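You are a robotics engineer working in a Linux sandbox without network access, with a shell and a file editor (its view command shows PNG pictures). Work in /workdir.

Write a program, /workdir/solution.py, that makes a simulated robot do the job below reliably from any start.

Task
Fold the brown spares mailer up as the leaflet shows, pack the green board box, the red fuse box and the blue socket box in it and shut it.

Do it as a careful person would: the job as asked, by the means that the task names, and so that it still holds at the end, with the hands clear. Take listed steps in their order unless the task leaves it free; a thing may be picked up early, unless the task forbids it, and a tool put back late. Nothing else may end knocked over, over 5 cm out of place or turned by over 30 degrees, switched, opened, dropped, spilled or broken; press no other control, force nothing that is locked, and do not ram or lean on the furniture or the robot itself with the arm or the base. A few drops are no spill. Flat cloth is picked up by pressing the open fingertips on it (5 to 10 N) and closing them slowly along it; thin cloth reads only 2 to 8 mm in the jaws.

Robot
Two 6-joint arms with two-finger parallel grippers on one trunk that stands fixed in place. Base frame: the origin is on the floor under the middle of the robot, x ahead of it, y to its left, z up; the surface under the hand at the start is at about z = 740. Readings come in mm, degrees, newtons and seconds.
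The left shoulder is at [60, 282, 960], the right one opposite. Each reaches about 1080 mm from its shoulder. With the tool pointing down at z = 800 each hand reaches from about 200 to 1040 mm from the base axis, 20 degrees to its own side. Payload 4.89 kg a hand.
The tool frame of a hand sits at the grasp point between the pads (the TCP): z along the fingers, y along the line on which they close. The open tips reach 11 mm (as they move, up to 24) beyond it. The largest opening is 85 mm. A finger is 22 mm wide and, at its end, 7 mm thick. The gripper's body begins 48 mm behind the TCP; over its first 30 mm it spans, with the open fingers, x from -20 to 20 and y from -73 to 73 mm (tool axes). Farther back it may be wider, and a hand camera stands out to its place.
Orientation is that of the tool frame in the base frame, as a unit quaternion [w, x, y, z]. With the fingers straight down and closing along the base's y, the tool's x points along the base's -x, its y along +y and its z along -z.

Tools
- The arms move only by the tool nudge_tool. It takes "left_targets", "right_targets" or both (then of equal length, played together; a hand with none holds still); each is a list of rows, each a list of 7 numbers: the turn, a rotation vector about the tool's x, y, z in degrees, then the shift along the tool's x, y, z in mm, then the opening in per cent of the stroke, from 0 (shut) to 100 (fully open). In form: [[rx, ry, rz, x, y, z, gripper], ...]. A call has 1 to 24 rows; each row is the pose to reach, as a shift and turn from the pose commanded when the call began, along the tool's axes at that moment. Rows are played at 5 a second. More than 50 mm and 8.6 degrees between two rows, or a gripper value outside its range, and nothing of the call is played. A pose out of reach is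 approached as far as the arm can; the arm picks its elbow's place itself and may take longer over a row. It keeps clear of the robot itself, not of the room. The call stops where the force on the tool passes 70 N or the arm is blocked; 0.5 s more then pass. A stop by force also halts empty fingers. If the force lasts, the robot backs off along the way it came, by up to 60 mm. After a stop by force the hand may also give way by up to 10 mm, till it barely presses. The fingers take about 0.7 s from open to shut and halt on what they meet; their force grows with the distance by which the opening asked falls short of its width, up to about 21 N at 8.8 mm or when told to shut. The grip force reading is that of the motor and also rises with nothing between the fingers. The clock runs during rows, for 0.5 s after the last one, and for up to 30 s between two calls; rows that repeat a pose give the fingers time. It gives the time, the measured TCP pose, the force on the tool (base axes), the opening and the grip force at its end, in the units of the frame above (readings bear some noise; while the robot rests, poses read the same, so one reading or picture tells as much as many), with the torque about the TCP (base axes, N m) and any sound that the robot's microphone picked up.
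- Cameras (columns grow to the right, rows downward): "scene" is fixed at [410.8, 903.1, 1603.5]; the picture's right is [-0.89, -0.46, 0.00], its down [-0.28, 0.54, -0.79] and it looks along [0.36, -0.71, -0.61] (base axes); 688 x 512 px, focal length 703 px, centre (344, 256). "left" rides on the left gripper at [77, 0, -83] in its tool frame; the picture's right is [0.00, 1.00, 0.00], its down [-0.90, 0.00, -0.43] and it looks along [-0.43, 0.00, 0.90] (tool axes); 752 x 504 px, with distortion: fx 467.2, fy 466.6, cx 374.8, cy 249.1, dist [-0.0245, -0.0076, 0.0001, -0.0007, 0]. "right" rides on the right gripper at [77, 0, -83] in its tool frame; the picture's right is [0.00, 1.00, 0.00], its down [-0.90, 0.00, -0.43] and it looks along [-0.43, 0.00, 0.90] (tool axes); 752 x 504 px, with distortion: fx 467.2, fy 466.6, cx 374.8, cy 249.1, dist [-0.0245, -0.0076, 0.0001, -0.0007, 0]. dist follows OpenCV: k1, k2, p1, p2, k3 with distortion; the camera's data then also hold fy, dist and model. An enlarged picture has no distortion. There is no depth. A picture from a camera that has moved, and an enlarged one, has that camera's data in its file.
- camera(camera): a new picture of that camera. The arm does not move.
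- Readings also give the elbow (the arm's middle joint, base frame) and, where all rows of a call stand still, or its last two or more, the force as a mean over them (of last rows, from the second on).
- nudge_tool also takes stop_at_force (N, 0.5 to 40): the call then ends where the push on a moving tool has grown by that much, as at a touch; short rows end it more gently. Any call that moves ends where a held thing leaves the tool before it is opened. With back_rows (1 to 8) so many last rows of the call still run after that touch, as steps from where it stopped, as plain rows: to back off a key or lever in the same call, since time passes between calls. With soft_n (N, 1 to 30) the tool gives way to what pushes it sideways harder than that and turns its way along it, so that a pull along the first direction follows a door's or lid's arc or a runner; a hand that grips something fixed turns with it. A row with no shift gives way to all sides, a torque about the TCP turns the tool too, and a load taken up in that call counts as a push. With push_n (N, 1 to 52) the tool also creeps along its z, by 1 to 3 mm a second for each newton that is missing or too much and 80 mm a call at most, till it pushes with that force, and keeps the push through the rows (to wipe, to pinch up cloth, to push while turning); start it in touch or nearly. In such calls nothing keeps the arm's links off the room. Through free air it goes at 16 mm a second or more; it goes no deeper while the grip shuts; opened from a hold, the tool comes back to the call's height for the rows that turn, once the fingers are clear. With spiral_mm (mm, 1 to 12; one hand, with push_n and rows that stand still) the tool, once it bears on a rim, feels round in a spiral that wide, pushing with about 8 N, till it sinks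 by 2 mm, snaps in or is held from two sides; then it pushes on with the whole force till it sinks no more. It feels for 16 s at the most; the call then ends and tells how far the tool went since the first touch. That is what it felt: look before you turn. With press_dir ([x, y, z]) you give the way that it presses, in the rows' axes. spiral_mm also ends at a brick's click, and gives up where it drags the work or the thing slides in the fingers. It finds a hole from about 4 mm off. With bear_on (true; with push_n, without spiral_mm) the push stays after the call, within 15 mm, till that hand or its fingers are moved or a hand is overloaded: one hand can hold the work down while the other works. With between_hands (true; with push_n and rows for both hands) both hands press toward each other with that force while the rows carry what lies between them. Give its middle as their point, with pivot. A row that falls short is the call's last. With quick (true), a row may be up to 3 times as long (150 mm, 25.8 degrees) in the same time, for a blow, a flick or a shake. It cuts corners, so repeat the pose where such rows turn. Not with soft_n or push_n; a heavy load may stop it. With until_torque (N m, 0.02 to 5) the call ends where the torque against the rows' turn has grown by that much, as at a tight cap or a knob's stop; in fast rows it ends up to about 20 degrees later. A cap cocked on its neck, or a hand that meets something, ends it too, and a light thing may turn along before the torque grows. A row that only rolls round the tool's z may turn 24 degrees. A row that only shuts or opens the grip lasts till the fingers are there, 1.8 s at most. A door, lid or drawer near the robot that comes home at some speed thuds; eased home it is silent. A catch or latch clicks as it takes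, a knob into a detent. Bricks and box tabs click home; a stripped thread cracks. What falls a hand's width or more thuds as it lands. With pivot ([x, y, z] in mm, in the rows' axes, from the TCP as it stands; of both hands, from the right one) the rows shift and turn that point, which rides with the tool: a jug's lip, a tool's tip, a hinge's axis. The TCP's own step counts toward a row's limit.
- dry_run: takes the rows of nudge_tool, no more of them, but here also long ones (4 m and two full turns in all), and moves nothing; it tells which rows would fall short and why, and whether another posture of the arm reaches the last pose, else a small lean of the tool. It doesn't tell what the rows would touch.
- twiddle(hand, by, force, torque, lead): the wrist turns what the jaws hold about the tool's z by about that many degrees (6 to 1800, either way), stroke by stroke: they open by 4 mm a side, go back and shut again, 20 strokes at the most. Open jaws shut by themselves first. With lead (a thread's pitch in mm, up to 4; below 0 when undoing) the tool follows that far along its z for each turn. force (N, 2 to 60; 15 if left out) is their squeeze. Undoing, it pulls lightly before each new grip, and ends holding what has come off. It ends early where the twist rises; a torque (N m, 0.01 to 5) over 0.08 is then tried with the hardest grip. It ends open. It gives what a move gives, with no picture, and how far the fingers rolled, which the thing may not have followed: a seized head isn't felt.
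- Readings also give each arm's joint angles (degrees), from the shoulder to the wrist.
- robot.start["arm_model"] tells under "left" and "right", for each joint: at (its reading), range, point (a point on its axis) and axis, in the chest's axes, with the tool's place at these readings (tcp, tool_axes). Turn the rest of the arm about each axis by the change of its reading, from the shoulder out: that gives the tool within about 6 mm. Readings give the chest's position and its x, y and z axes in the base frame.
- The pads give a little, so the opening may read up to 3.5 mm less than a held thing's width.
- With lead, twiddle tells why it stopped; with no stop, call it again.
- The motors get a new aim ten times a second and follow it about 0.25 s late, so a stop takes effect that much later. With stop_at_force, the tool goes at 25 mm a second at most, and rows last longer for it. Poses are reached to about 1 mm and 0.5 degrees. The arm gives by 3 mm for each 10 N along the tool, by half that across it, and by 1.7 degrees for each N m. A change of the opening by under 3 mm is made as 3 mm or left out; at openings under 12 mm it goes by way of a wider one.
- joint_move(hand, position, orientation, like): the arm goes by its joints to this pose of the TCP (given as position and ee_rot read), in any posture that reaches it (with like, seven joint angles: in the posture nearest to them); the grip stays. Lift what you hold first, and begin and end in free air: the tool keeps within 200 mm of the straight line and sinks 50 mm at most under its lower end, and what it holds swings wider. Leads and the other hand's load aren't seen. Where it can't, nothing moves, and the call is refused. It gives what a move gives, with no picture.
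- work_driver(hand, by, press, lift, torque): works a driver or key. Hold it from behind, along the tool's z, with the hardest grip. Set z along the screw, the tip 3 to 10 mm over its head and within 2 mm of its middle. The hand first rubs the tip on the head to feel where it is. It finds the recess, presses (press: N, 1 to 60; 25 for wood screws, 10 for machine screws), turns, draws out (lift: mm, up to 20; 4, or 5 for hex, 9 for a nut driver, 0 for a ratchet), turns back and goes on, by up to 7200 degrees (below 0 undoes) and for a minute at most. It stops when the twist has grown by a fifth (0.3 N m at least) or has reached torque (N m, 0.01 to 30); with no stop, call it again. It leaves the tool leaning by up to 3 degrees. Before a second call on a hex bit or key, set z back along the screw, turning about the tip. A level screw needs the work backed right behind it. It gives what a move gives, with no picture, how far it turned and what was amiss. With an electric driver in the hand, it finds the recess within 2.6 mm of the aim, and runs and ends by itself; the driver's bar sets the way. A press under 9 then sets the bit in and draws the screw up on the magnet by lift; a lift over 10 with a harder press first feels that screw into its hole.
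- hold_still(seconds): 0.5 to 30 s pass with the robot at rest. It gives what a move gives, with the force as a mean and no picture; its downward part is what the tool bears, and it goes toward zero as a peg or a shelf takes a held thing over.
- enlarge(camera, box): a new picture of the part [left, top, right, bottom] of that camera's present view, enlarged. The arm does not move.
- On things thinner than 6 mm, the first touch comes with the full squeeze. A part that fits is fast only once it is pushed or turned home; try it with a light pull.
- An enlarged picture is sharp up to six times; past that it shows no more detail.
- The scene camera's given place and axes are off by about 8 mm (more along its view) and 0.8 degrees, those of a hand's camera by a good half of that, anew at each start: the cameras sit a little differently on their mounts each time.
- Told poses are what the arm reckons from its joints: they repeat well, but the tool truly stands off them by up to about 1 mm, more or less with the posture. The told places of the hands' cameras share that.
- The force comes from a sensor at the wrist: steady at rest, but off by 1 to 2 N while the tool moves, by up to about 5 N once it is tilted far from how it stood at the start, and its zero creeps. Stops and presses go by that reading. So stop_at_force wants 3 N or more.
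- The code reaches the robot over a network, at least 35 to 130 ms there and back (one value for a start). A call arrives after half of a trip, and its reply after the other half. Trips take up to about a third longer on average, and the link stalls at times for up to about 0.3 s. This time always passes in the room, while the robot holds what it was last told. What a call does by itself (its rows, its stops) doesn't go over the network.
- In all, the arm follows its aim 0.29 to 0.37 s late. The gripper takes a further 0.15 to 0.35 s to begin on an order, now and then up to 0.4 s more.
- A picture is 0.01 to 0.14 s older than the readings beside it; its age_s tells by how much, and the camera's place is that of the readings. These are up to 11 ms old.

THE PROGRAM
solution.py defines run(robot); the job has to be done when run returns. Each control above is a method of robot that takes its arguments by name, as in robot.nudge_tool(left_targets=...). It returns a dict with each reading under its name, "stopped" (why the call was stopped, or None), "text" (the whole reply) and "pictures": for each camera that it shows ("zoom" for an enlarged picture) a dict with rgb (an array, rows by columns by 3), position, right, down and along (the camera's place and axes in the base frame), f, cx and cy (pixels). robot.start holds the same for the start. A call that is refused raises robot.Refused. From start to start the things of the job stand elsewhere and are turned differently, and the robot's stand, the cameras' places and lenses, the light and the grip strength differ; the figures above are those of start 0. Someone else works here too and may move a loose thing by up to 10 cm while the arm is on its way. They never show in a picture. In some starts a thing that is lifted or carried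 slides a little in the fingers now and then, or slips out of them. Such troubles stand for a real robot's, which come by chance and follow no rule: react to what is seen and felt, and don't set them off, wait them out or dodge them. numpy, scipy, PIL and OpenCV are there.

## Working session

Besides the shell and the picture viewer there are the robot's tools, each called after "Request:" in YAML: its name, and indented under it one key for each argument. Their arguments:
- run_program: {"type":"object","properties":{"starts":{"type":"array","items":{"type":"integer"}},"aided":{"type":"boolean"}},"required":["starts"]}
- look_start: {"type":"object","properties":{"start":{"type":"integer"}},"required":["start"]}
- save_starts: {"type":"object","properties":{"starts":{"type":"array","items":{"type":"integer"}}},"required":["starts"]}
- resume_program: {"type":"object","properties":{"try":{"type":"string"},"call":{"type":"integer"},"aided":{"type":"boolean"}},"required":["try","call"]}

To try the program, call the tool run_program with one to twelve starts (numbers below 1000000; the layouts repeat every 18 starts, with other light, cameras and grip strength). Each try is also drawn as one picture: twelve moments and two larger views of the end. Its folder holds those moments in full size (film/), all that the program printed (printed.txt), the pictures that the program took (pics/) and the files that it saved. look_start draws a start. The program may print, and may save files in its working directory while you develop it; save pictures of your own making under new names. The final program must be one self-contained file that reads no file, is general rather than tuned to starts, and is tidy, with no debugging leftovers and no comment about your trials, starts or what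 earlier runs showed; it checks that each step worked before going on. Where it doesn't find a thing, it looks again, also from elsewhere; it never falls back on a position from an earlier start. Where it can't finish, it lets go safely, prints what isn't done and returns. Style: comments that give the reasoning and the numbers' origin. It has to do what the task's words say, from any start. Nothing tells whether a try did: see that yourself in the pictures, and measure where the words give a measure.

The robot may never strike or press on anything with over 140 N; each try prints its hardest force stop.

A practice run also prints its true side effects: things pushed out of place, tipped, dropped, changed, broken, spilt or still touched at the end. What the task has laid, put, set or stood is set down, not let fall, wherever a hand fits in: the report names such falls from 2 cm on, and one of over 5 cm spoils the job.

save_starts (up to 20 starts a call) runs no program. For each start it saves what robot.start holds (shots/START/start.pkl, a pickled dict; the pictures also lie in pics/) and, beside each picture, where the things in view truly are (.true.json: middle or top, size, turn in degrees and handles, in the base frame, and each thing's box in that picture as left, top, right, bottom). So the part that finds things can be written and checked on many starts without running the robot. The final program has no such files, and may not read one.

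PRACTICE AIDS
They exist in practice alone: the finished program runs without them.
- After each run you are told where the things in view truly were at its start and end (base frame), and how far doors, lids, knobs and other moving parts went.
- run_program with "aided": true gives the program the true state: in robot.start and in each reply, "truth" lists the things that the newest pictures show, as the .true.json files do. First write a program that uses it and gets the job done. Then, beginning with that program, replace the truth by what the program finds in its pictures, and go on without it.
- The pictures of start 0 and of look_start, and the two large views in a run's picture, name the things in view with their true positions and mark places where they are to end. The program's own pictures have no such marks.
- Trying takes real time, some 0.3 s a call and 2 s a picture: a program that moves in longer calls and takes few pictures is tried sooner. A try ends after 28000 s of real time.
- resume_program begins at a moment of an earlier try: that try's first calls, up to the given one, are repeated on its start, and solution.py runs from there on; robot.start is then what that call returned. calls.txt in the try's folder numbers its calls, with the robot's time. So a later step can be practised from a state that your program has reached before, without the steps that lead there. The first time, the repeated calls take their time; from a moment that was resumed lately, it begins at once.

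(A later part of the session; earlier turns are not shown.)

```bash
cd /workdir; sed -n 1,430p dev/p4_job.py
```

```text
# ------------------------------------------------------------------- the job

ROBOT = Frame(0, 0, -90)             # the robot's own place, with Y ahead as in the mailer's frame
ARM_BASE = {-1: np.array([60, 420]), 1: np.array([60, -420])}
EASY_REACH = 840                     # from there; a hand pointing down gets to about 900 mm
CARRY = 26                           # a carried box clears a lying one (16 mm) and no more

# Where each box goes, the side it is gripped across (along X) and how far the hand leans to
# the front to pass the lid.  All stay clear of where the wings and the tuck come down.
Slot = namedtuple("Slot", "x y span tilt")
SLOTS = {GREEN: Slot(-38, 0, 46, 6), RED: Slot(36, -25, 50, 0), BLUE: Slot(36, 20, 55, 14)}
Grip = namedtuple("Grip", "side turn span tilt")

LID_HINGE = np.array([20, 55, WALL_TOP])    # where the right hand works on it, beside the front wall's notch


def grip_pose(frame, grip):
    """Jaws across the frame's X with the tips' lower corner 4 mm over the box's foot."""
    return frame.pose((0, 10 * sind(grip.tilt), 4 + 11 * sind(grip.tilt)),
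                      (0, sind(grip.tilt), -cosd(grip.tilt)), FRONT, grip.span)


def viewpoint(frame, side, bearing=90, pitch=42, distance=420, target=(0, 20, 50)):
    """Hand pose whose camera sees the target from that bearing (0 is the front) and that
    far off the vertical.  The camera is tilted by 25.5 degrees on the hand; 5 degrees
    more keep the target clear of the fingers at the picture's bottom."""
    out = np.array([side * sind(bearing), -cosd(bearing), 0])
    tilt = pitch + 5 - 25.5
    axes = frame.pose(target, -out * sind(tilt) + np.multiply(DOWN, cosd(tilt)), out).axes
    camera = frame.world(target + distance * (out * sind(pitch) - np.multiply(DOWN, cosd(pitch))))
    return Pose(camera - axes @ (77, 0, -83), axes, OPEN)


def resting(side):
    """Out of the other hand's way."""
    return ROBOT.pose((side * 400, 520, 290), DOWN, FRONT, OPEN)


def stages(first, last, step):
    """From first to last, both included, in steps of about that size."""
    return np.linspace(first, last, max(2, round(abs(last - first) / step) + 1))


def distance_to(outline, point):
    return -cv2.pointPolygonTest(np.array(outline, np.float32), tuple(map(float, point[:2])), True)


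def lid_finger(frame, side, x, y, z):
    """A shut hand that leans far out to its side, to get under the lid."""
    return frame.pose((side * x, y, z), lean(side, 55))


def flap_push(angle, radius, gap):
    """Fingertip place behind a flap: (along its flat position, toward where it folds).
    The leaning tip, 22 by 13 mm, covers 11 mm of the one way and 5 mm of the other."""
    behind = np.array([sind(angle), -cosd(angle)])
    return radius * np.array([cosd(angle), sind(angle)]) + behind * (CARD / 2 + gap + abs(behind) @ (5, 11))


class Job:
    def __init__(self, robot):
        self.hands = Hands(robot)
        self.move = self.hands.move
        self.box = None              # the mailer's frame
        self.angles = {}             # its creases; flat where not named
        self.edge = None             # the bench's front edge
        self.station = None          # where it is being worked on
        self.home = None             # where it is to be shut
        self.places = {}             # each item's frame when last seen
        self.lifter = -1             # the side whose hand lifts the lid

    # ---------------------------------------------------------------- looking

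    def views(self, poses):
        self.move({side: [pose] for side, pose in poses.items()})
        return [self.hands.view(side) for side in poses]

    def rest(self):
        """Hands out of each other's way, and wrists in the middle of their range."""
        self.move({side: [resting(side)] for side in SIDES})

    def survey_views(self, ahead, aside):
        return self.views({s: ROBOT.pose((s * aside, ahead, 330), DOWN, FRONT, OPEN) for s in SIDES})

    def survey(self):
        """Finds the blank and the bench's edge.  Seen from the front and from both sides,
        the blank's known outline also tells how the cameras truly sit on the hands."""
        mounts = list(self.hands.mounts.values())
        for ahead, aside in ((600, 200), (540, 160), (640, 300)):
            for mount in mounts:
                mount[:] = 0
            views = self.survey_views(ahead, aside)
            box, _, fit = find_mailer(views, {}, mounts=mounts)
            if fit < 0.7:
                continue
            x, y, _ = ROBOT.local(box.world((0, BALANCE_Y, 0)))
            for bearing in (90, 35):
                views += self.views({s: viewpoint(ROBOT, s, bearing, target=(x, min(y, 760), 50)) for s in SIDES})
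            self.box, _, fit = find_mailer(views, {}, box, mounts=mounts)
            self.edge = find_bench_edge(views, self.box.world((0, BALANCE_Y, 0)))
            if fit > 0.85 and self.edge:
                break
        else:
            raise GiveUp("the flat mailer or the bench's edge is not to be found")

        # Both arms work best straight ahead, and no nearer than 580 mm.
        def awkwardness(frame):
            return abs(frame.y) + 3 * max(0, 580 - math.hypot(frame.x, frame.y))
        self.station = min((self.edge.moved(x, 15) for x in range(-600, 600, 10)), key=awkwardness)
        # Wings and lid take all the reach of both arms, so for them the mailer must stand square
        # to the robot; on a bench that stands askew its corners then need more room to the edge.
        askew = abs(wrap(self.edge.yaw - ROBOT.yaw))
        self.home = Frame(*self.station.moved(0, 55 + 1.4 * askew).origin[:2], ROBOT.yaw)

    def look(self, loose=()):
        """Measures the mailer's place and the loose creases.  From the sides, walls, lid and tuck
        stand out against the bench; ears, wings and a lid that is nearly shut only against card."""
        outlined = [name for name in loose if name in ("front", "back", "lid", "tuck")]
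        for bearing, distance in ((90, 420), (65, 480), (40, 480)):
            views = self.views({s: viewpoint(self.station, s, bearing, distance=distance) for s in SIDES})
            for guess in (self.box, None):
                box, angles, fit = find_mailer(views, self.angles, guess, outlined)
                if fit > 0.7:
                    flaps = [name for name in loose if name not in outlined or name == "lid" and angles[name] > 67]
                    angles.update({name: flap_angle(views, box, angles, name) for name in flaps})
                    self.box, self.angles = box, angles
                    return
        raise GiveUp("the mailer is not to be found in the shape that it should have")

    def achieve(self, what, step, loose, done, tries=3):
        """Does a step and looks at the result, until that is good."""
        for _ in range(tries):
            try:
                step()
            except Blocked:
                self.hands.let_go()
            self.look(loose)
            if done():
                return
        raise GiveUp(what)

    # ------------------------------------------------- the blank to the edge

    def drag_frames(self):
        """The blank's way: first to the edge, and only there round, clear of what stands behind.
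        On the spot the tips would slip on it; it turns easily while it slides, in small circles."""
        start, end = (f.world((0, BALANCE_Y, 0)) for f in (self.box, self.station))
        swing = wrap(self.station.yaw - self.box.yaw)
        laps = 1 + int(abs(swing) / 25)
        way = [(*(start + (end - start) * part)[:2], self.box.yaw) for part in stages(0, 1, 0.1)]
        for phase in stages(0, 360 * laps, 30):
            middle = self.station.world((15 * sind(phase), BALANCE_Y + 15 - 15 * cosd(phase), 0))
            way.append((*middle[:2], self.box.yaw + swing * phase / (360 * laps)))
        return [Frame(*middle).moved(0, -BALANCE_Y) for middle in way]

    def drag_blank(self):
        """Card grips a fingertip better than it does the bench, so two tips steer it."""
        frames = self.drag_frames()
        middle = self.box.world((0, BALANCE_Y, 0))
        side = -1 if middle[1] + self.station.y > 60 else 1
        # The tips stand 50 mm from their middle, and both need bench under them.
        middle += self.edge.axes[:, 1] * max(0, 62 - self.edge.local(middle)[1])
        spot = self.box.local(middle)[:2]
        # The blank follows only two thirds of the tips' turn, so they turn the more.
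        # Halfway through, the wrist stands as it does when at rest.
        halfway = (frames[0].yaw + frames[-1].yaw) / 2

        def tips(frame, height):
            heading = ROBOT.yaw + 1.4 * (frame.yaw - halfway)
            return Frame(*frame.moved(*spot).origin[:2], heading).pose((0, 0, height), DOWN, FRONT, OPEN)

        watch = viewpoint(ROBOT, -side, 60, distance=520, target=ROBOT.local(middle))
        self.rest()
        self.move({side: [tips(self.box, 200), tips(self.box, 25)], -side: [watch]})
        self.move({side: [tips(self.box, 0)]}, step=3, touch=5)
        # Had someone moved the blank meanwhile, this way could lead it off the bench.
        pinned, _, fit = find_mailer([self.hands.view(-side)], {}, self.box)
        self.move({-side: [resting(-side)]})
        if fit > 0.5 and np.linalg.norm(pinned.origin - self.box.origin) < 15:
            self.move({side: [tips(self.box, -3)]}, step=3)
            self.move({side: [tips(frame, -3) for frame in frames]}, step=10)
            self.box = self.station
        self.move({side: [raised(self.hands.aims[side], 200), resting(side)]})

    def at_station(self):
        x, y, _ = self.station.local(self.box.origin)
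        return abs(x) < 25 and abs(y) < 5 and abs(wrap(self.box.yaw - self.station.yaw)) < 2

    def place_blank(self):
        self.achieve("the blank does not slide to the bench's edge", self.drag_blank, (), self.at_station, tries=7)
        self.clear_bench(fetch=True)

    # ------------------------------------------------------- front and back

    def press(self, side, x, y, z):
        """A shut hand that leans out to its side; aimed below the card it presses with about 30 N."""
        return self.box.pose((side * x, y, z), lean(side, 45))

    def fold_back(self):
        """The lid serves as the back wall's lever."""
        lifter, holder = self.lifter, -self.lifter

        def under(x, y, z):
            return lid_finger(self.box, lifter, x, y, z)

        def behind(angle, x=None):
            x = x or np.interp(angle, (20, 70), (60, 40))
            return under(x, WALL_Y + 190 * cosd(angle), CARD / 2 + 190 * sind(angle))

        def swing(first, last):
            self.move({lifter: [behind(angle) for angle in stages(first, last, 5)]})

        if self.angles.get("back", 0) < 15:
            # Pressing the overhanging front tips the tuck up, and a finger slips under it.
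            self.move({holder: [self.press(holder, 25, -100, z) for z in (60, 15)],
                       lifter: [under(120, 249, 120), under(110, 249, 14)]})
            self.move({holder: [self.press(holder, 25, -100, -13)]}, step=4)
            self.move({lifter: [under(60, 249, 14)]}, step=10)
            self.move({holder: [self.press(holder, 25, -100, 25)]}, step=5)
            # Held down close to it, the back crease is the one that breaks.
            self.move({holder: [self.press(holder, 10, 5, 30)]})
            self.move({holder: [self.press(holder, 10, 5, -6)]}, step=5)
            swing(10, 70)
            swing(70, 25)
            self.move({holder: [self.press(holder, 10, 5, 25)]})
        else:
            self.move({lifter: [raised(behind(25, 200), 120), behind(8, 200), behind(8)]})
        # The lid now sweeps over the floor, so the other hand holds a side panel.  At 145
        # degrees the ears lie on the side panels; from there the wall springs back to about 80.
        self.move({holder: [self.press(holder, 150, 5, 25)]})
        self.move({holder: [self.press(holder, 150, 5, -8)]}, step=5)
        swing(25, 145)
        self.hands.wait(12)
        swing(145, 65)
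        self.move({lifter: [under(200, 170, 200), under(220, -40, 240)],
                   holder: [self.press(holder, 150, 5, 40), self.press(holder, 200, -40, 160)]})
        self.angles["back"] = 80

    def fold_front(self):
        """The wall overhangs the bench, so a fingertip gets under it."""
        pusher, holder = -1, 1

        def swung(swing, y, z, x=15):
            # The place is that of the tip's upper corner; the tip measures 22 by 13 mm.
            heading = turn((0, 0, pusher), swing)
            corner = heading @ (pusher * 6.5, 11 * cosd(45), 11 * sind(45))
            return self.box.pose((pusher * x, y, z) - corner, heading @ (0, 1, -1), heading @ FRONT)

        # The wrist swings out to its side as far as it must to clear the robot's body.
        swing = next((swing for swing in (0, 15, 30) if self.hands.reaches(
            pusher, [swung(swing, -140, 100, 120), swung(swing, -150, -22)])), 40)
        push = partial(swung, swing)

        def behind(angle):
            return push(-WALL_Y - 48 * cosd(angle) - CARD / 2 * sind(angle),
                        48 * sind(angle) + CARD / 2 * (1 - cosd(angle)))

        self.move({holder: [self.press(holder, 130, -5, 130), self.press(holder, 20, 5, 40)],
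                   pusher: [push(-140, 100, 120), push(-140, -12)]})
        self.move({holder: [self.press(holder, 20, 5, -8)]}, step=5)
        # 140 degrees is as far as the wall goes before its ears meet the side panels.
        self.move({pusher: [push(-105, -12)] + [behind(angle) for angle in stages(0, 140, 10)]}, step=10)
        self.hands.wait(9)
        self.move({pusher: [behind(angle) for angle in stages(140, 60, 10)] + [push(-120, 80)]}, step=10)
        self.move({holder: [self.press(holder, 20, 5, 100), self.press(holder, 130, -30, 180)],
                   pusher: [push(-130, 140, 100)]})
        self.angles["front"] = 80

    def raise_walls(self):
        self.achieve("the back wall does not stay up", self.fold_back, ["back"],
                     lambda: self.angles["back"] > 72)
        self.achieve("the front wall does not stay up", self.fold_front, ["back", "front"],
                     lambda: self.angles["front"] > 72)

    # ------------------------------------------------------------------ ears

    def fold_ear(self, side, end):
        """Sweeps the back (end 1) or front (end -1) ear in.  The front wall is held upright."""
        wall, tilt = (self.angles["back"], 58) if end > 0 else (90, 50)

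        def behind(angle, gap=0, radius=None, out=0, up=0):
            radius = radius or np.interp(angle, (40, 80, 140), (35, 30, 40))
            height = np.interp(angle, (0, 100), (28, 22))
            x, inward = flap_push(angle, radius, gap)
            # At the back the wrist swings forward, to pass under the lid's wing.
            bearing = np.interp(angle, (40, 110), (0, 20 if end > 0 else 0))
            heading = turn((0, 0, -side), bearing)
            return self.box.pose((side * (EAR_X + x + out), end * (WALL_Y + height * cosd(wall) - inward * sind(wall)),
                                  CARD / 2 + height * sind(wall) + inward * cosd(wall) + up),
                                 heading @ lean(side, tilt), heading @ FRONT)

        self.move({side: [behind(0, 14, out=70, up=60), behind(0, 14, out=35, up=10), behind(0, 14)]})
        self.move({side: [behind(angle) for angle in stages(0, 155, 10)]}, step=10)
        self.hands.wait(5)
        self.move({side: [behind(angle, radius=40) for angle in stages(155, 70, 15)]
                   + [behind(70, radius=45, out=50, up=30)]}, step=12)
        self.angles["back ear" if end > 0 else "front ear", side] = 88

    def fold_ears(self, side):
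        """The other hand pinches the front wall.  That also lets it set the mailer where
        the side panels' front corners overhang the bench well."""
        holder = -side

        def pinch(y, width):
            return self.box.pose((holder * 25, y, 25), lean(holder, 30), (holder, 0, 0), width)

        around = -WALL_Y - 25 * cosd(self.angles["front"])
        self.move({holder: [backed(pinch(around, 50), 90), pinch(around, 50)]})
        self.move({holder: [pinch(-WALL_Y, 0)] * 5}, step=5)
        self.fold_ear(side, 1)
        self.fold_ear(side, -1)
        self.box = self.station.moved(self.station.local(self.box.origin)[0], -5)
        self.move({holder: [pinch(-WALL_Y, 0)]}, step=3)
        self.move({holder: [pinch(-WALL_Y, 50)] * 3 + [pinch(around, 50), backed(pinch(around, 50), 100)],
                   side: [raised(self.hands.aims[side], 80)]})

    def turn_ears_in(self):
        for side in (1, -1):
            ears = [("front ear", side), ("back ear", side)]
            self.achieve("the ears do not stay in", lambda: self.fold_ears(side), ["back", "front", *ears],
                         lambda: all(self.angles[ear] > 70 for ear in ears))

    # ------------------------------------------------------------ side walls

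    def ear_pinch(self, side, height, width=0):
        """Pinch over the gap between a side's ears, with the pads' middle (18.5 mm behind the
        tips) at that height.  The hand leans to the front to pass the lid's wing."""
        along = np.array([0, sind(35), -cosd(35)])
        return self.box.pose((side * EAR_X, 0, height) + 18.5 * along, along, FRONT, width)

    def hold_ears(self, side):
        """Pinching both ears of a side and drawing them down pulls front and back wall upright.
        Leaning out, these would lift the other side's ears against the wall to be rolled over
        them; past upright, the back wall would bring the lid's wing into that wall's way.  The
        back ear stays with the pads, 51 mm from its wall's crease, and so gains 1.12 degrees
        a mm; the front one slips toward them and gains a good half of that."""
        start = 46
        around = self.ear_pinch(side, start, 40)
        self.move({side: [backed(around, 90), backed(around, 50)]})
        self.move({side: [around] + [jaws(around, 0)] * 4}, step=15)
        if not CARD - 2 < self.hands.pose(side).width < 3 * CARD:
            return False

        def drawn():
            return top - self.hands.pose(side).tcp[2]

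        # The arm gives before the ears slip between the pads, so the hand's own way counts.
        top, depth = self.hands.pose(side).tcp[2], 0
        wanted = min((88 - self.angles["front"]) / 0.62, (86 - self.angles["back"]) / 1.12)
        while drawn() < wanted - 1 and depth < wanted + 18:
            depth += max(2, 0.6 * (wanted - drawn()))
            self.move({side: [self.ear_pinch(side, start - depth)]}, step=2)
        self.move({side: [self.ear_pinch(side, start - drawn() - 6)]}, step=3)
        self.box = self.box.moved(0, 4)             # the slanting pull carries the mailer back
        return True

    def wall_pinch(self, side, height, width=0):
        return self.box.pose((side * 89.6, -8, height), DOWN, FRONT, width)

    def roll_side(self, side):
        """Lifts the side panel, rolls it over the ears and ends pinching the double wall."""
        def inner_tip(x, y, z, tilt=45, width=0):
            # The place is that of the inner finger's tip.
            outward = np.array([side * cosd(tilt), 0, -sind(tilt)])
            return self.box.pose((side * x, y, z) + outward * width / 2, lean(side, tilt), FRONT, width)

        def lifting(angle, first_tilt):
            # The panel must swing as one, else the inner crease breaks first.  Up to 45 degrees
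            # its end (129 mm out) rides on the finger's back, 30 mm behind the tip and 13 mm
            # off its middle; then the tip pushes, 99 mm out.
            tilt = np.interp(angle, (0, 20), (first_tilt, 45))
            if angle <= 45:
                radius, gap, shift = 129, CARD / 2, 30 * lean(1, tilt) + 13 * lean(1, tilt - 90)
            else:
                radius, gap, shift = 99, CARD / 2 + np.interp(angle, (45, 70), (13, 6)), 0
            return inner_tip(*shift + np.array([SIDE_X + radius * cosd(angle) + gap * sind(angle),
                                                np.interp(angle, (30, 80), (-47, -8)),
                                                CARD / 2 + radius * sind(angle) - gap * cosd(angle)]), tilt)

        def has_room(tilt):
            poses = [backed(lifting(0, tilt), 90)] + [lifting(angle, tilt) for angle in (0, 10, 20)]
            return self.hands.reaches(side, [raised(pose, -15) for pose in poses])

        # The finger enters under the corner that overhangs the bench; more steeply
        # where the wrist would else meet the robot's body.
        steepness = next(filter(has_room, (45, 36)), 30)
        entry = raised(lifting(0, steepness), -8)
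        self.move({side: [raised(backed(entry, 90), 60)]})
        self.move({side: [backed(entry, 90), entry]}, step=20)
        self.move({side: [lifting(angle, steepness) for angle in stages(0, 90, 5)]}, step=15)
        # The jaws open into a V, and the inner finger rolls the panel over till it lies level.
        roll = ((88, 100, 35, 20), (78, 97, 25, 40), (68, 90, 20, 50), (61, 80, 20, 50), (62, 67, 20, 48))
        self.move({side: [inner_tip(x, -8, z, tilt, width) for x, z, tilt, width in roll]}, step=6)
        # On the way down, the outer finger keeps the outer wall (its face is at 94.5 mm) upright.
        # Leaning out, that would let the panel lever over the ears and bend at the wrong crease.
        # The hand's lean puts that finger's tip 10 mm under the wall's top edge before it closes in.
        for x, z, tilt in ((64, 64, 20), (63, 56, 12), (62, 44, 5), (62, 30, 0), (62, 16, 0)):
            down = inner_tip(x, -8, z, tilt, 33)
            self.move({side: [down] * 2}, step=5)
            # Bending the crease takes about 6 N; far more means that the tip has caught on that edge.
            if self.hands.support(side) > 13:
                wide = inner_tip(x, -8, z, tilt, 50)
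                self.move({side: [raised(wide, 12)] * 4 + [wide] * 2 + [down] * 3}, step=5)
        # Here the outer of the two top creases is bent most.  Once that has set, the inner
        # one is the stronger spring and presses the tabs down.
        self.hands.wait(10)
        self.hands.heard = ""
        for x, z, width in ((71, 16, 25), (79, 18, 17)):
            self.move({side: [inner_tip(x, -8, z, 0, width)] * 2}, step=5)
        self.angles.update({("outer", side): 90, ("top", side): 81, ("inner", side): 99})

    def click_in(self, side):
        """Drawing the shut pinch down the double wall drives its two tabs into their slots.
        Where the ears hold the inner wall back by friction, each new grip gains a little."""
        for _ in range(12):
            self.move({side: [self.wall_pinch(side, 22)] * 4}, step=2)
            self.move({side: [self.wall_pinch(side, 2), self.wall_pinch(side, 11)]}, step=2)
            if self.hands.heard.count("click") >= 2:
                return
            self.move({side: [self.wall_pinch(side, 11, 25)] * 3 + [self.wall_pinch(side, 18, 17)]}, step=3)
        raise GiveUp(f"the {HAND[side]} wall's tabs do not click into their slots")

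    def release(self, side):
        loose = jaws(self.hands.aims[side], 35)
        self.move({side: [loose] * 3 + [backed(loose, 100)]}, step=20)

    def lock_sides(self):
        if not self.hold_ears(1):
```

```bash
cd /workdir; sed -n 430,865p dev/p4_job.py; cat dev/p5_run.py
```

```text
        if not self.hold_ears(1):
            self.release(1)
            self.look(["back", "front"])
            self.turn_ears_in()
            if not self.hold_ears(1):
                raise GiveUp("the ears do not come between the fingers")
        self.roll_side(-1)
        self.click_in(-1)
        self.release(1)
        # Eased for a moment, the pinch lets the back wall spring out to where the locked wall holds it.
        self.move({-1: [self.wall_pinch(-1, 18, 17)] * 4 + [self.wall_pinch(-1, 18)] * 4}, step=3)
        self.roll_side(1)
        self.click_in(1)
        self.release(-1)
        # The floor needs bench under all of it before things are set on it.
        self.box = self.box.moved(0, 55)
        self.move({1: [self.wall_pinch(1, 11)]}, step=5)
        self.release(1)
        self.angles.update(front=90, back=90)
        self.look()

    # ------------------------------------------------------------- the boxes

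    def search(self, *items):
        """Looks for these boxes all over the bench, from one place after another."""
        for ahead, aside in ((700, 340), (600, 200), (720, 130), (500, 340)):
            views = self.survey_views(ahead, aside)
            found = {item: place for item in items if (place := find_item(views, item))}
            self.places.update(found)
            items = [item for item in items if item not in found]
            if not items:
                return
        raise GiveUp(f"the {items[0].name} is not to be found")

    def side_for(self, place):
        return 1 if self.station.local(place.origin)[0] > 0 else -1

    def outward(self, place):
        """A frame on that place with Y pointing away from the arm that serves it."""
        x, y = place.origin[:2] - ARM_BASE[self.side_for(place)]
        return Frame(place.x, place.y, math.degrees(math.atan2(y, x)) - 90)

    def grips(self, item, spans, tilts):
        """Grips across these sides of the box that the hand reaches and has room for."""
        place = self.places[item]
        side, outward = self.side_for(place), self.outward(place)
        others = [corners(*item_slabs(other, frame))[:4, :2] for other, frame in self.places.items() if other != item]
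        for tilt in tilts:
            grips = [Grip(side, 90 * k, item.size[k % 2], tilt) for k in range(4) if item.size[k % 2] in spans]
            # Best with the camera toward the arm's base: leaning that way adds to the reach.
            for grip in sorted(grips, key=lambda g: abs(wrap(place.yaw + g.turn - outward.yaw)))[:len(spans)]:
                frame = place.moved(0, 0, grip.turn)
                fingers = frame.world([(s * (grip.span / 2 + 14), 0, 0) for s in SIDES])
                pose = grip_pose(frame, grip)
                way = [resting(side), backed(pose, 130), pose, raised(pose, 2 * CARRY)]
                if (all(distance_to(outline, finger) > 14 for outline in others for finger in fingers)
                        and self.hands.reaches(side, way)):
                    yield grip

    def packing_grip(self, item):
        slot = SLOTS[item]
        return next(self.grips(item, [slot.span], [slot.tilt]), None)

    def beside(self, side, pose, height):
        """The pose shifted out to that side of the mailer, from where it is reached in a straight line."""
        x, y, _ = self.station.local(pose.tcp)
        return pose._replace(tcp=self.station.world((side * max(side * x, 290), y - 40, height)))

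    def close_on(self, grip, pose):
        """Grips gently, as a light carton gives way at about 25 N.  The squeeze grows by 2 to 5 N
        for each mm that the jaws are asked to close past the box; their least step is 3 mm."""
        for past in (3.5, 6.6):
            self.move({grip.side: [jaws(pose, grip.span - past)] * 5})
            if self.hands.squeeze(grip.side) > 8:
                break
        return abs(self.hands.pose(grip.side).width - grip.span) < 5

    def pick(self, item, grip):
        """Takes the box after a last look from above.  Returns its frame in the grip, or
        None if it is not where it was or not in the jaws."""
        side, place = grip.side, self.places[item]
        hover = jaws(backed(grip_pose(place.moved(0, 0, grip.turn), grip), 110), OPEN)
        self.rest()
        self.move({side: [self.beside(side, hover, 170), hover]})
        seen = find_item([self.hands.view(side)], item)
        if seen and np.linalg.norm(seen.origin - place.origin) < 20 and abs(wrap(seen.yaw - place.yaw, 180)) < 20:
            frame = Frame(seen.x, seen.y, place.yaw + wrap(seen.yaw - place.yaw, 180) + grip.turn)
            pose = grip_pose(frame, grip)
            around = jaws(pose, min(grip.span + 16, OPEN))
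            self.move({side: [backed(around, 35)]})
            if not self.move({side: [around]}, step=5, touch=6) and self.close_on(grip, pose):
                return frame
            self.move({side: [jaws(self.hands.aims[side], around.width)] * 3 + [hover]}, step=15)
            seen = None
        self.move({side: [self.beside(side, hover, 170), resting(side)]})
        if seen:
            self.places[item] = seen
        else:
            self.search(item)
        return None

    def carry(self, grip, poses, step=25, touch=None):
        width = self.hands.aims[grip.side].width
        return self.move({grip.side: [jaws(pose, width) for pose in poses]}, step, touch, laden=True)

    def set_down(self, grip, pose):
        """Lowers the box toward that pose until it touches, and lets go."""
        side = grip.side
        if not self.carry(grip, [raised(pose, -7)], step=3, touch=4):
            return False
        eased = jaws(self.hands.aims[side], grip.span + 8)
        self.move({side: [eased] * 4 + [backed(eased, 30)]}, step=10)
        return True

    def free_room(self):
        """A function that tells how far a box would lie from all that is going to be swept:
        by the blank on its way, by the hands at the side walls and by the one under the lid."""
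        # The flat blank (224 mm to each side, 276 to the back) with a finger's room round it.
        zones = [rectangle(-280, 280, -120, 100), rectangle(-215, 215, 100, 160), rectangle(-150, 150, 100, 285),
                 rectangle(0, self.lifter * 250, 220, 280)]
        if not self.angles:
            zones += [self.station.local(corners(slab))[:len(slab.outline), :2]
                      for frame in self.drag_frames() for slab in mailer_slabs(frame, {})]
        half = 900
        free = np.ones((2 * half, 2 * half), np.uint8)
        for zone in zones:
            cv2.fillPoly(free, [np.round(np.add(zone, half)).astype(np.int32)], 0)
        distances = cv2.distanceTransform(free, cv2.DIST_L2, 5)

        def room(item, frame):
            slabs = item_slabs(item, frame)
            points = self.station.local(placed(slabs, *outline_points(slabs, 10)[:2]))
            return sample(distances, points[None, :, :2] + half).min()
        return room

    def rake(self, item):
        """Draws a box that no grip gets at nearer, with a fingertip on its top.  Leaning
        straight away from the arm, the hand reaches some 50 mm farther than in a grip."""
        side, frame = self.side_for(self.places[item]), self.outward(self.places[item])

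        def tip(y, height):
            # The place is that of the tip's lower corner, 11 mm off its middle.
            return frame.pose((0, y + 11 * cosd(45), item.size[2] + height + 11 * sind(45)), (0, 1, -1))

        # As near the box's middle as can be; its edge is 17 mm from there at the least.
        start = next((y for y in (0, -6, -12) if self.hands.reaches(
            side, [resting(side), backed(tip(y, 15), 100), tip(y, 15), tip(y, -5)])), None)
        if start is None:
            raise GiveUp(f"the {item.name} is out of reach")
        hover = backed(tip(start, 15), 100)
        self.rest()
        self.move({side: [self.beside(side, hover, 170), hover, tip(start, 15)]})
        if self.move({side: [tip(start, -5)]}, step=3, touch=5):
            self.move({side: [tip(start, -2), tip(start - 70, -2)]}, step=6)
        self.move({side: [raised(self.hands.aims[side], 40), self.beside(side, hover, 170), resting(side)]})
        self.search(*self.places)

    def park(self, item):
        """Moves a box to the nearest free place that is in easy reach.  One try."""
        # Beyond 40 degrees the hand's camera would touch the bench.
        grip = next(self.grips(item, item.size[:2], (0, 20, 30, 40)), None)
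        if grip is None:
            self.rake(item)
            return
        side, place, room = grip.side, self.places[item], self.free_room()
        others = [frame.origin for other, frame in self.places.items() if other != item]
        # Not much farther out than it lay or the hands work anyway: the bench may end there.
        farthest = max(380, abs(self.station.local(place.origin)[0]))
        spots = [self.station.world((side * x, y, 0)) for x in stages(200, farthest, 10) for y in stages(60, 390, 10)]
        spots.sort(key=lambda spot: np.linalg.norm(spot - place.origin))
        spot = next((spot for spot in spots if np.linalg.norm(spot[:2] - ARM_BASE[side]) < EASY_REACH
                     and all(np.linalg.norm(spot - other) > 95 for other in others)
                     and room(item, Frame(*spot[:2], place.yaw)) > 30), None)
        if spot is None:
            raise GiveUp(f"there is no room to put the {item.name} aside")
        frame = self.pick(item, grip)
        if frame:
            start, end = grip_pose(frame, grip), grip_pose(Frame(*spot[:2], frame.yaw), grip)
            self.carry(grip, [raised(start, CARRY), raised(end, CARRY)], step=15)
            if not self.set_down(grip, end):
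                self.carry(grip, [raised(end, CARRY), raised(start, CARRY)], step=15)
                self.set_down(grip, start)
                raise GiveUp(f"there is no bench where the {item.name} was to go")
            self.move({side: [backed(self.hands.aims[side], 80), resting(side)]})
            self.places[item] = Frame(*spot[:2], frame.yaw - grip.turn)

    def clear_bench(self, fetch=False):
        """Puts aside boxes that lie in the way and, with fetch, brings in those that lie far out."""
        self.search(*ITEMS)

        def in_the_way(item):
            return self.free_room()(item, self.places[item]) < 12

        def crowding(side):
            self.lifter = side
            return sum(map(in_the_way, ITEMS))

        lifters = [side for side in SIDES
                   if self.hands.reaches(side, [lid_finger(self.station, side, 130, 255, z) for z in (130, 10)])]
        self.lifter = min(lifters or SIDES, key=crowding)
        for item in sorted(ITEMS, key=lambda item: self.station.local(self.places[item].origin)[1]):
            for _ in range(6):
                if not in_the_way(item) and (not fetch or self.packing_grip(item)):
                    break
                try:
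                    self.park(item)
                except Blocked:
                    self.hands.let_go()
                    self.search(item)
            else:
                raise GiveUp(f"the {item.name} cannot be put aside")

    def stow(self, item, grip, frame):
        """Carries the box low up to the mailer, lifts it over the side wall and sets it on the floor."""
        side, slot = grip.side, SLOTS[item]
        flat = grip_pose(self.box.moved(slot.x, slot.y), grip)
        # The hand is too wide to stand upright near a side wall, so it leans toward the
        # middle and sets the box on its edge; from there that tips flat by a few mm.
        tip = turn(self.box.axes[:, 1], -math.copysign(14, slot.x))
        foot = self.box.world((slot.x, slot.y, 0))
        rise = CARD + grip.span / 2 * sind(14)
        down = Pose(foot + tip @ (flat.tcp - foot) + (0, 0, rise), tip @ flat.axes, grip.span)
        lifted = raised(grip_pose(frame, grip), CARRY)
        outside = grip_pose(self.box.moved(side * 190, -30), grip)
        self.carry(grip, [lifted], step=10)
        self.carry(grip, [self.beside(side, lifted, lifted.tcp[2] - BENCH_Z), raised(outside, CARRY)])
        # 78 mm lifts the box's foot 14 mm over the wall's top.
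        self.carry(grip, [raised(outside, 78), raised(grip_pose(self.box.moved(slot.x, -15), grip), 78),
                          raised(down, 55), raised(down, 40)], step=40)
        if not self.set_down(grip, down):
            raise Blocked(f"the {item.name} does not touch down")
        self.move({side: [raised(self.hands.aims[side], 50), raised(outside, 150), resting(side)]})

    def lies_inside(self, item):
        """Whether the box's colour shows between the mailer's walls, however it has come to lie."""
        self.rest()
        above = self.box.pose((0, 10, 270), DOWN, FRONT, OPEN)
        self.move({1: [raised(above, 20), above]})
        view = self.hands.view(1)
        self.move({1: [raised(above, 20), resting(1)]})
        x, y = np.meshgrid(np.arange(-85, 85), np.arange(-52, 52))
        share, _ = view.plan(view.share(item.colour), self.box.world(np.dstack([x, y, np.full(x.shape, 20)])))
        # In square mm; the smallest face of the smallest box has 544.
        return np.count_nonzero(share > 0.5) > 250

    def slide(self, side, end):
        """Pinches that side wall and slides the mailer to another place, turning it late."""
        start, swing = self.box, wrap(end.yaw - self.box.yaw)

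        def pinch(part, width=0):
            middle = start.origin + (end.origin - start.origin) * min(2 * part, 1)
            return Frame(*middle[:2], start.yaw + swing * part).pose((side * 89.6, -8, 40), DOWN, FRONT, width)

        self.move({side: [backed(pinch(0, 35), 200), backed(pinch(0, 35), 35)]})
        self.move({side: [pinch(0, 35)] + [pinch(0)] * 4}, step=10)
        self.move({side: [pinch(part) for part in stages(0, 1, 0.05)]}, step=5)
        self.release(side)
        self.box = self.station = end

    def try_packing(self, item):
        """One go at a box; True if it then lies in the mailer."""
        side = self.side_for(self.places[item])
        x, y, _ = self.box.local(self.places[item].origin)
        try:
            if abs(x) < 175 and y < 190:
                # So near the walls or the lid, the box leaves no room for the hand.
                self.slide(-side, self.box.moved(x - side * 200, 0))
            elif grip := self.packing_grip(item):
                frame = self.pick(item, grip)
                if frame is None:
                    return False
                self.stow(item, grip, frame)
            else:
                self.park(item)
                return False
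        except Blocked:
            self.hands.let_go()
        self.look()
        if self.lies_inside(item):
            return True
        self.search(item)
        return False

    def pack(self):
        for item in ITEMS:
            if not any(self.try_packing(item) for _ in range(8)):
                raise GiveUp(f"the {item.name} does not get into the mailer")
            del self.places[item]

    # --------------------------------------------------------------- the lid

    def tuck_pinch(self, side, angle=0, width=0):
        """Pinch on the tuck of the upright lid, with the tuck bent forward by that angle."""
        outward = np.array([0, -sind(angle), cosd(angle)])
        return self.box.pose((side * 25, 55, WALL_TOP + LID_LENGTH) + 14 * outward, -outward, (side, 0, 0), width)

    def pinch_tuck(self, side):
        around = self.tuck_pinch(side, 0, 50)
        self.move({side: [backed(around, 90), backed(around, 50)]})
        self.move({side: [around] + [self.tuck_pinch(side)] * 4}, step=15)

    def fold_wing(self, side):
        def behind(angle, gap=0, radius=38, out=0, up=0):
            x, inward = flap_push(angle, radius, gap)
            return self.box.pose((side * (WING_X + x + out), 55 - inward, 122 + up), lean(side, 58))

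        self.move({side: [behind(0, 14, out=100, up=80)]})
        self.pinch_tuck(-side)
        self.move({side: [behind(0, 14, out=35, up=10), behind(0, 14)]})
        # Folded almost flat, the wing stays a little past square and so clears the side wall.
        self.move({side: [behind(angle) for angle in stages(0, 165, 10)]}, step=10)
        self.hands.wait(8)
        self.move({side: [behind(angle, radius=40) for angle in stages(165, 70, 15)]
                   + [behind(70, radius=45, out=70, up=30)]}, step=12)
        self.release(-side)
        self.angles["wing", side] = 95

    def at_home(self):
        return np.linalg.norm(self.box.origin - self.home.origin) < 45 and abs(wrap(self.box.yaw - self.home.yaw)) < 12

    def turn_wings_in(self):
        if not self.at_home():
            side = 1 if self.box.yaw < self.home.yaw else -1
            self.achieve("the mailer does not slide to where it can be shut",
                         lambda: self.slide(side, self.home), (), self.at_home)
        for side in (1, -1):
            self.achieve("a wing does not stay in", lambda: self.fold_wing(side), [("wing", side)],
                         lambda: self.angles["wing", side] > 85)

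    def on_lid(self, angle, width=75, tilt=0):
        """Open jaws whose back fingertip lies on the lid, 62 mm from its hinge."""
        swing = turn(RIGHT, tilt)
        tip = LID_HINGE + turn(RIGHT, angle) @ (0, CARD / 2, 62) + swing @ (0, -width / 2, 0)
        return self.box.pose(tip, swing @ DOWN, RIGHT, width)

    def press_lid(self):
        """Holds the lid down, with the tuck about on the floor, till its creases have set."""
        self.move({1: [raised(self.on_lid(90), -5)]}, step=2)
        self.hands.wait(10)
        self.move({1: [raised(self.on_lid(90), 15)]}, step=3)
        self.move({1: [raised(self.on_lid(90), 150)]})

    def on_wall(self, height):
        """The left hand's open fingertips on the left wall, clear of the lid."""
        return self.box.pose((-99, 0, WALL_TOP - 1 + height), lean(-1, 25), (-1, 0, 0), 70)

    def hold_down(self):
        self.move({-1: [self.on_wall(60), self.on_wall(8)]})
        self.move({-1: [self.on_wall(-8)]}, step=3)

    def bend_tuck(self):
        """The tuck is bent only to a right angle: its springing back keeps the lid shut."""
        self.hold_down()
        self.pinch_tuck(1)
        self.move({1: [self.tuck_pinch(1, angle) for angle in stages(5, 90, 5)]})
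        self.hands.wait(3)
        eased = self.tuck_pinch(1, 55, 25)
        self.move({1: [self.tuck_pinch(1, 90, 25)] * 3 + [eased, backed(eased, 70)]})
        self.move({-1: [self.on_wall(150)]})
        self.angles["tuck"] = 50

    def raise_lid(self):
        """A finger under the tuck swings a half-open lid back past upright, so that it stays up."""
        def under(angle, x=55):
            # 118 mm from the hinge, the finger clears both the wing and the front wall.
            return lid_finger(self.box, 1, x, *LID_HINGE[1:] + 118 * np.array([-sind(angle), cosd(angle)]))

        first = min(self.angles["lid"] + 25, 80)
        self.hold_down()
        self.move({1: [raised(under(first, 150), 100), under(first, 130), under(first)]})
        self.move({1: [under(angle) for angle in stages(first, -7, 8)]}, step=15)
        self.hands.wait(8)
        self.move({1: [under(angle) for angle in stages(-7, 55, 8)] + [under(55, 130), raised(under(55, 150), 100)]})
        self.move({-1: [self.on_wall(150)]})
        self.angles["lid"] = 0

    def lower_lid(self):
        """The right hand folds the tuck under and steers it in behind the front wall."""
        def astride(front, beyond, width):
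            # The front tip's place is measured from the ridge of the upright lid.
            return self.box.pose(LID_HINGE + (0, width / 2 - front, LID_LENGTH + beyond), DOWN, RIGHT, width)

        def vee(angle):
            # The jaws straddle the ridge: the front tip holds the tuck at 114 degrees, 35 mm
            # from its crease, the back tip lies on the lid.  From 38 degrees on they turn with it.
            lid = min(angle, 38)
            ridge = LID_LENGTH * np.array([-sind(lid), cosd(lid)])
            tuck = lid + 114
            front, height = ridge + (-35 * sind(tuck) - CARD / 2 * cosd(tuck), 35 * cosd(tuck) - CARD / 2 * sind(tuck))
            back = ridge[0] + (max(ridge[1] - height, 0) * sind(lid) + CARD / 2) / cosd(lid)
            swing = turn(RIGHT, angle - lid)
            return self.box.pose(LID_HINGE + swing @ (0, (front + back) / 2, height), swing @ DOWN, RIGHT, back - front)

        self.hold_down()
        # The front tip meets the tuck 40 mm from its crease, well short of its edge, and follows its arc.
        ahead = LID_LENGTH * sind(self.angles["lid"])
        front, beyond = ahead + 40 * sind(self.angles["tuck"]), 40 * cosd(self.angles["tuck"])
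        self.move({1: [astride(front, 95, 60), astride(front, beyond + 20, 60)]})
        self.move({1: [astride(front, beyond, 57), astride(35 + ahead / 2, 19, 55), astride(38 + ahead / 4, 8, 52),
                       astride(38, -4, 48), astride(36, -15, 42)]}, step=6)
        for angle in (10, 20, 30, 40, 48, 54, 58, 62, 67):
            self.move({1: [vee(angle - 3), vee(angle)]}, step=5)
        # The tuck's edge is behind the front wall now, so the front finger can leave it.
        for pose in (self.on_lid(68, 48, 15), self.on_lid(70, 60), self.on_lid(78), self.on_lid(86), self.on_lid(90)):
            self.move({1: [pose] * 2}, step=4)
        self.press_lid()
        self.move({-1: [self.on_wall(150)]})
        self.angles.update(lid=90, tuck=90)

    def shut(self):
        loose = ["lid", "tuck"]

        def is_up():
            return self.angles.get("lid", 0) < 15

        def is_bent():
            return self.angles.get("tuck", 0) > 30

        def tuck_in():
            if not is_up():
                self.achieve("the lid does not go up again", self.raise_lid, loose, is_up)
            if not is_bent():
                self.achieve("the tuck does not stay bent", self.bend_tuck, loose, is_bent)
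            self.lower_lid()

        def press_again():
            self.move({1: [raised(self.on_lid(90), 150), raised(self.on_lid(90), 30)]})
            self.press_lid()

        def is_shut():
            return self.angles["lid"] > 86

        # With its tuck outside the front wall, the lid springs back to about 55 degrees.
        self.achieve("the tuck does not go in", tuck_in, loose, lambda: self.angles["lid"] > 67, tries=4)
        if not is_shut():
            self.achieve("the lid does not stay shut", press_again, ["lid"], is_shut, tries=2)


def run(robot):
    job = Job(robot)
    steps = [("finding the mailer", job.survey),
             ("making room", job.clear_bench),
             ("sliding it to the bench's edge", job.place_blank),
             ("raising front and back wall", job.raise_walls),
             ("turning the ears in", job.turn_ears_in),
             ("locking the side walls", job.lock_sides),
             ("packing the boxes", job.pack),
             ("turning the wings in", job.turn_wings_in),
             ("shutting the lid", job.shut)]
    for i, (_, step) in enumerate(steps):
        try:
            step()
        except (GiveUp, Blocked, robot.Refused) as trouble:
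            with suppress(robot.Refused):
                job.hands.let_go()
            print(f"Stopped: {trouble}.  Not done:", ", ".join(name for name, _ in steps[i:]))
            return
    print("The mailer is folded, packed and shut.")
```

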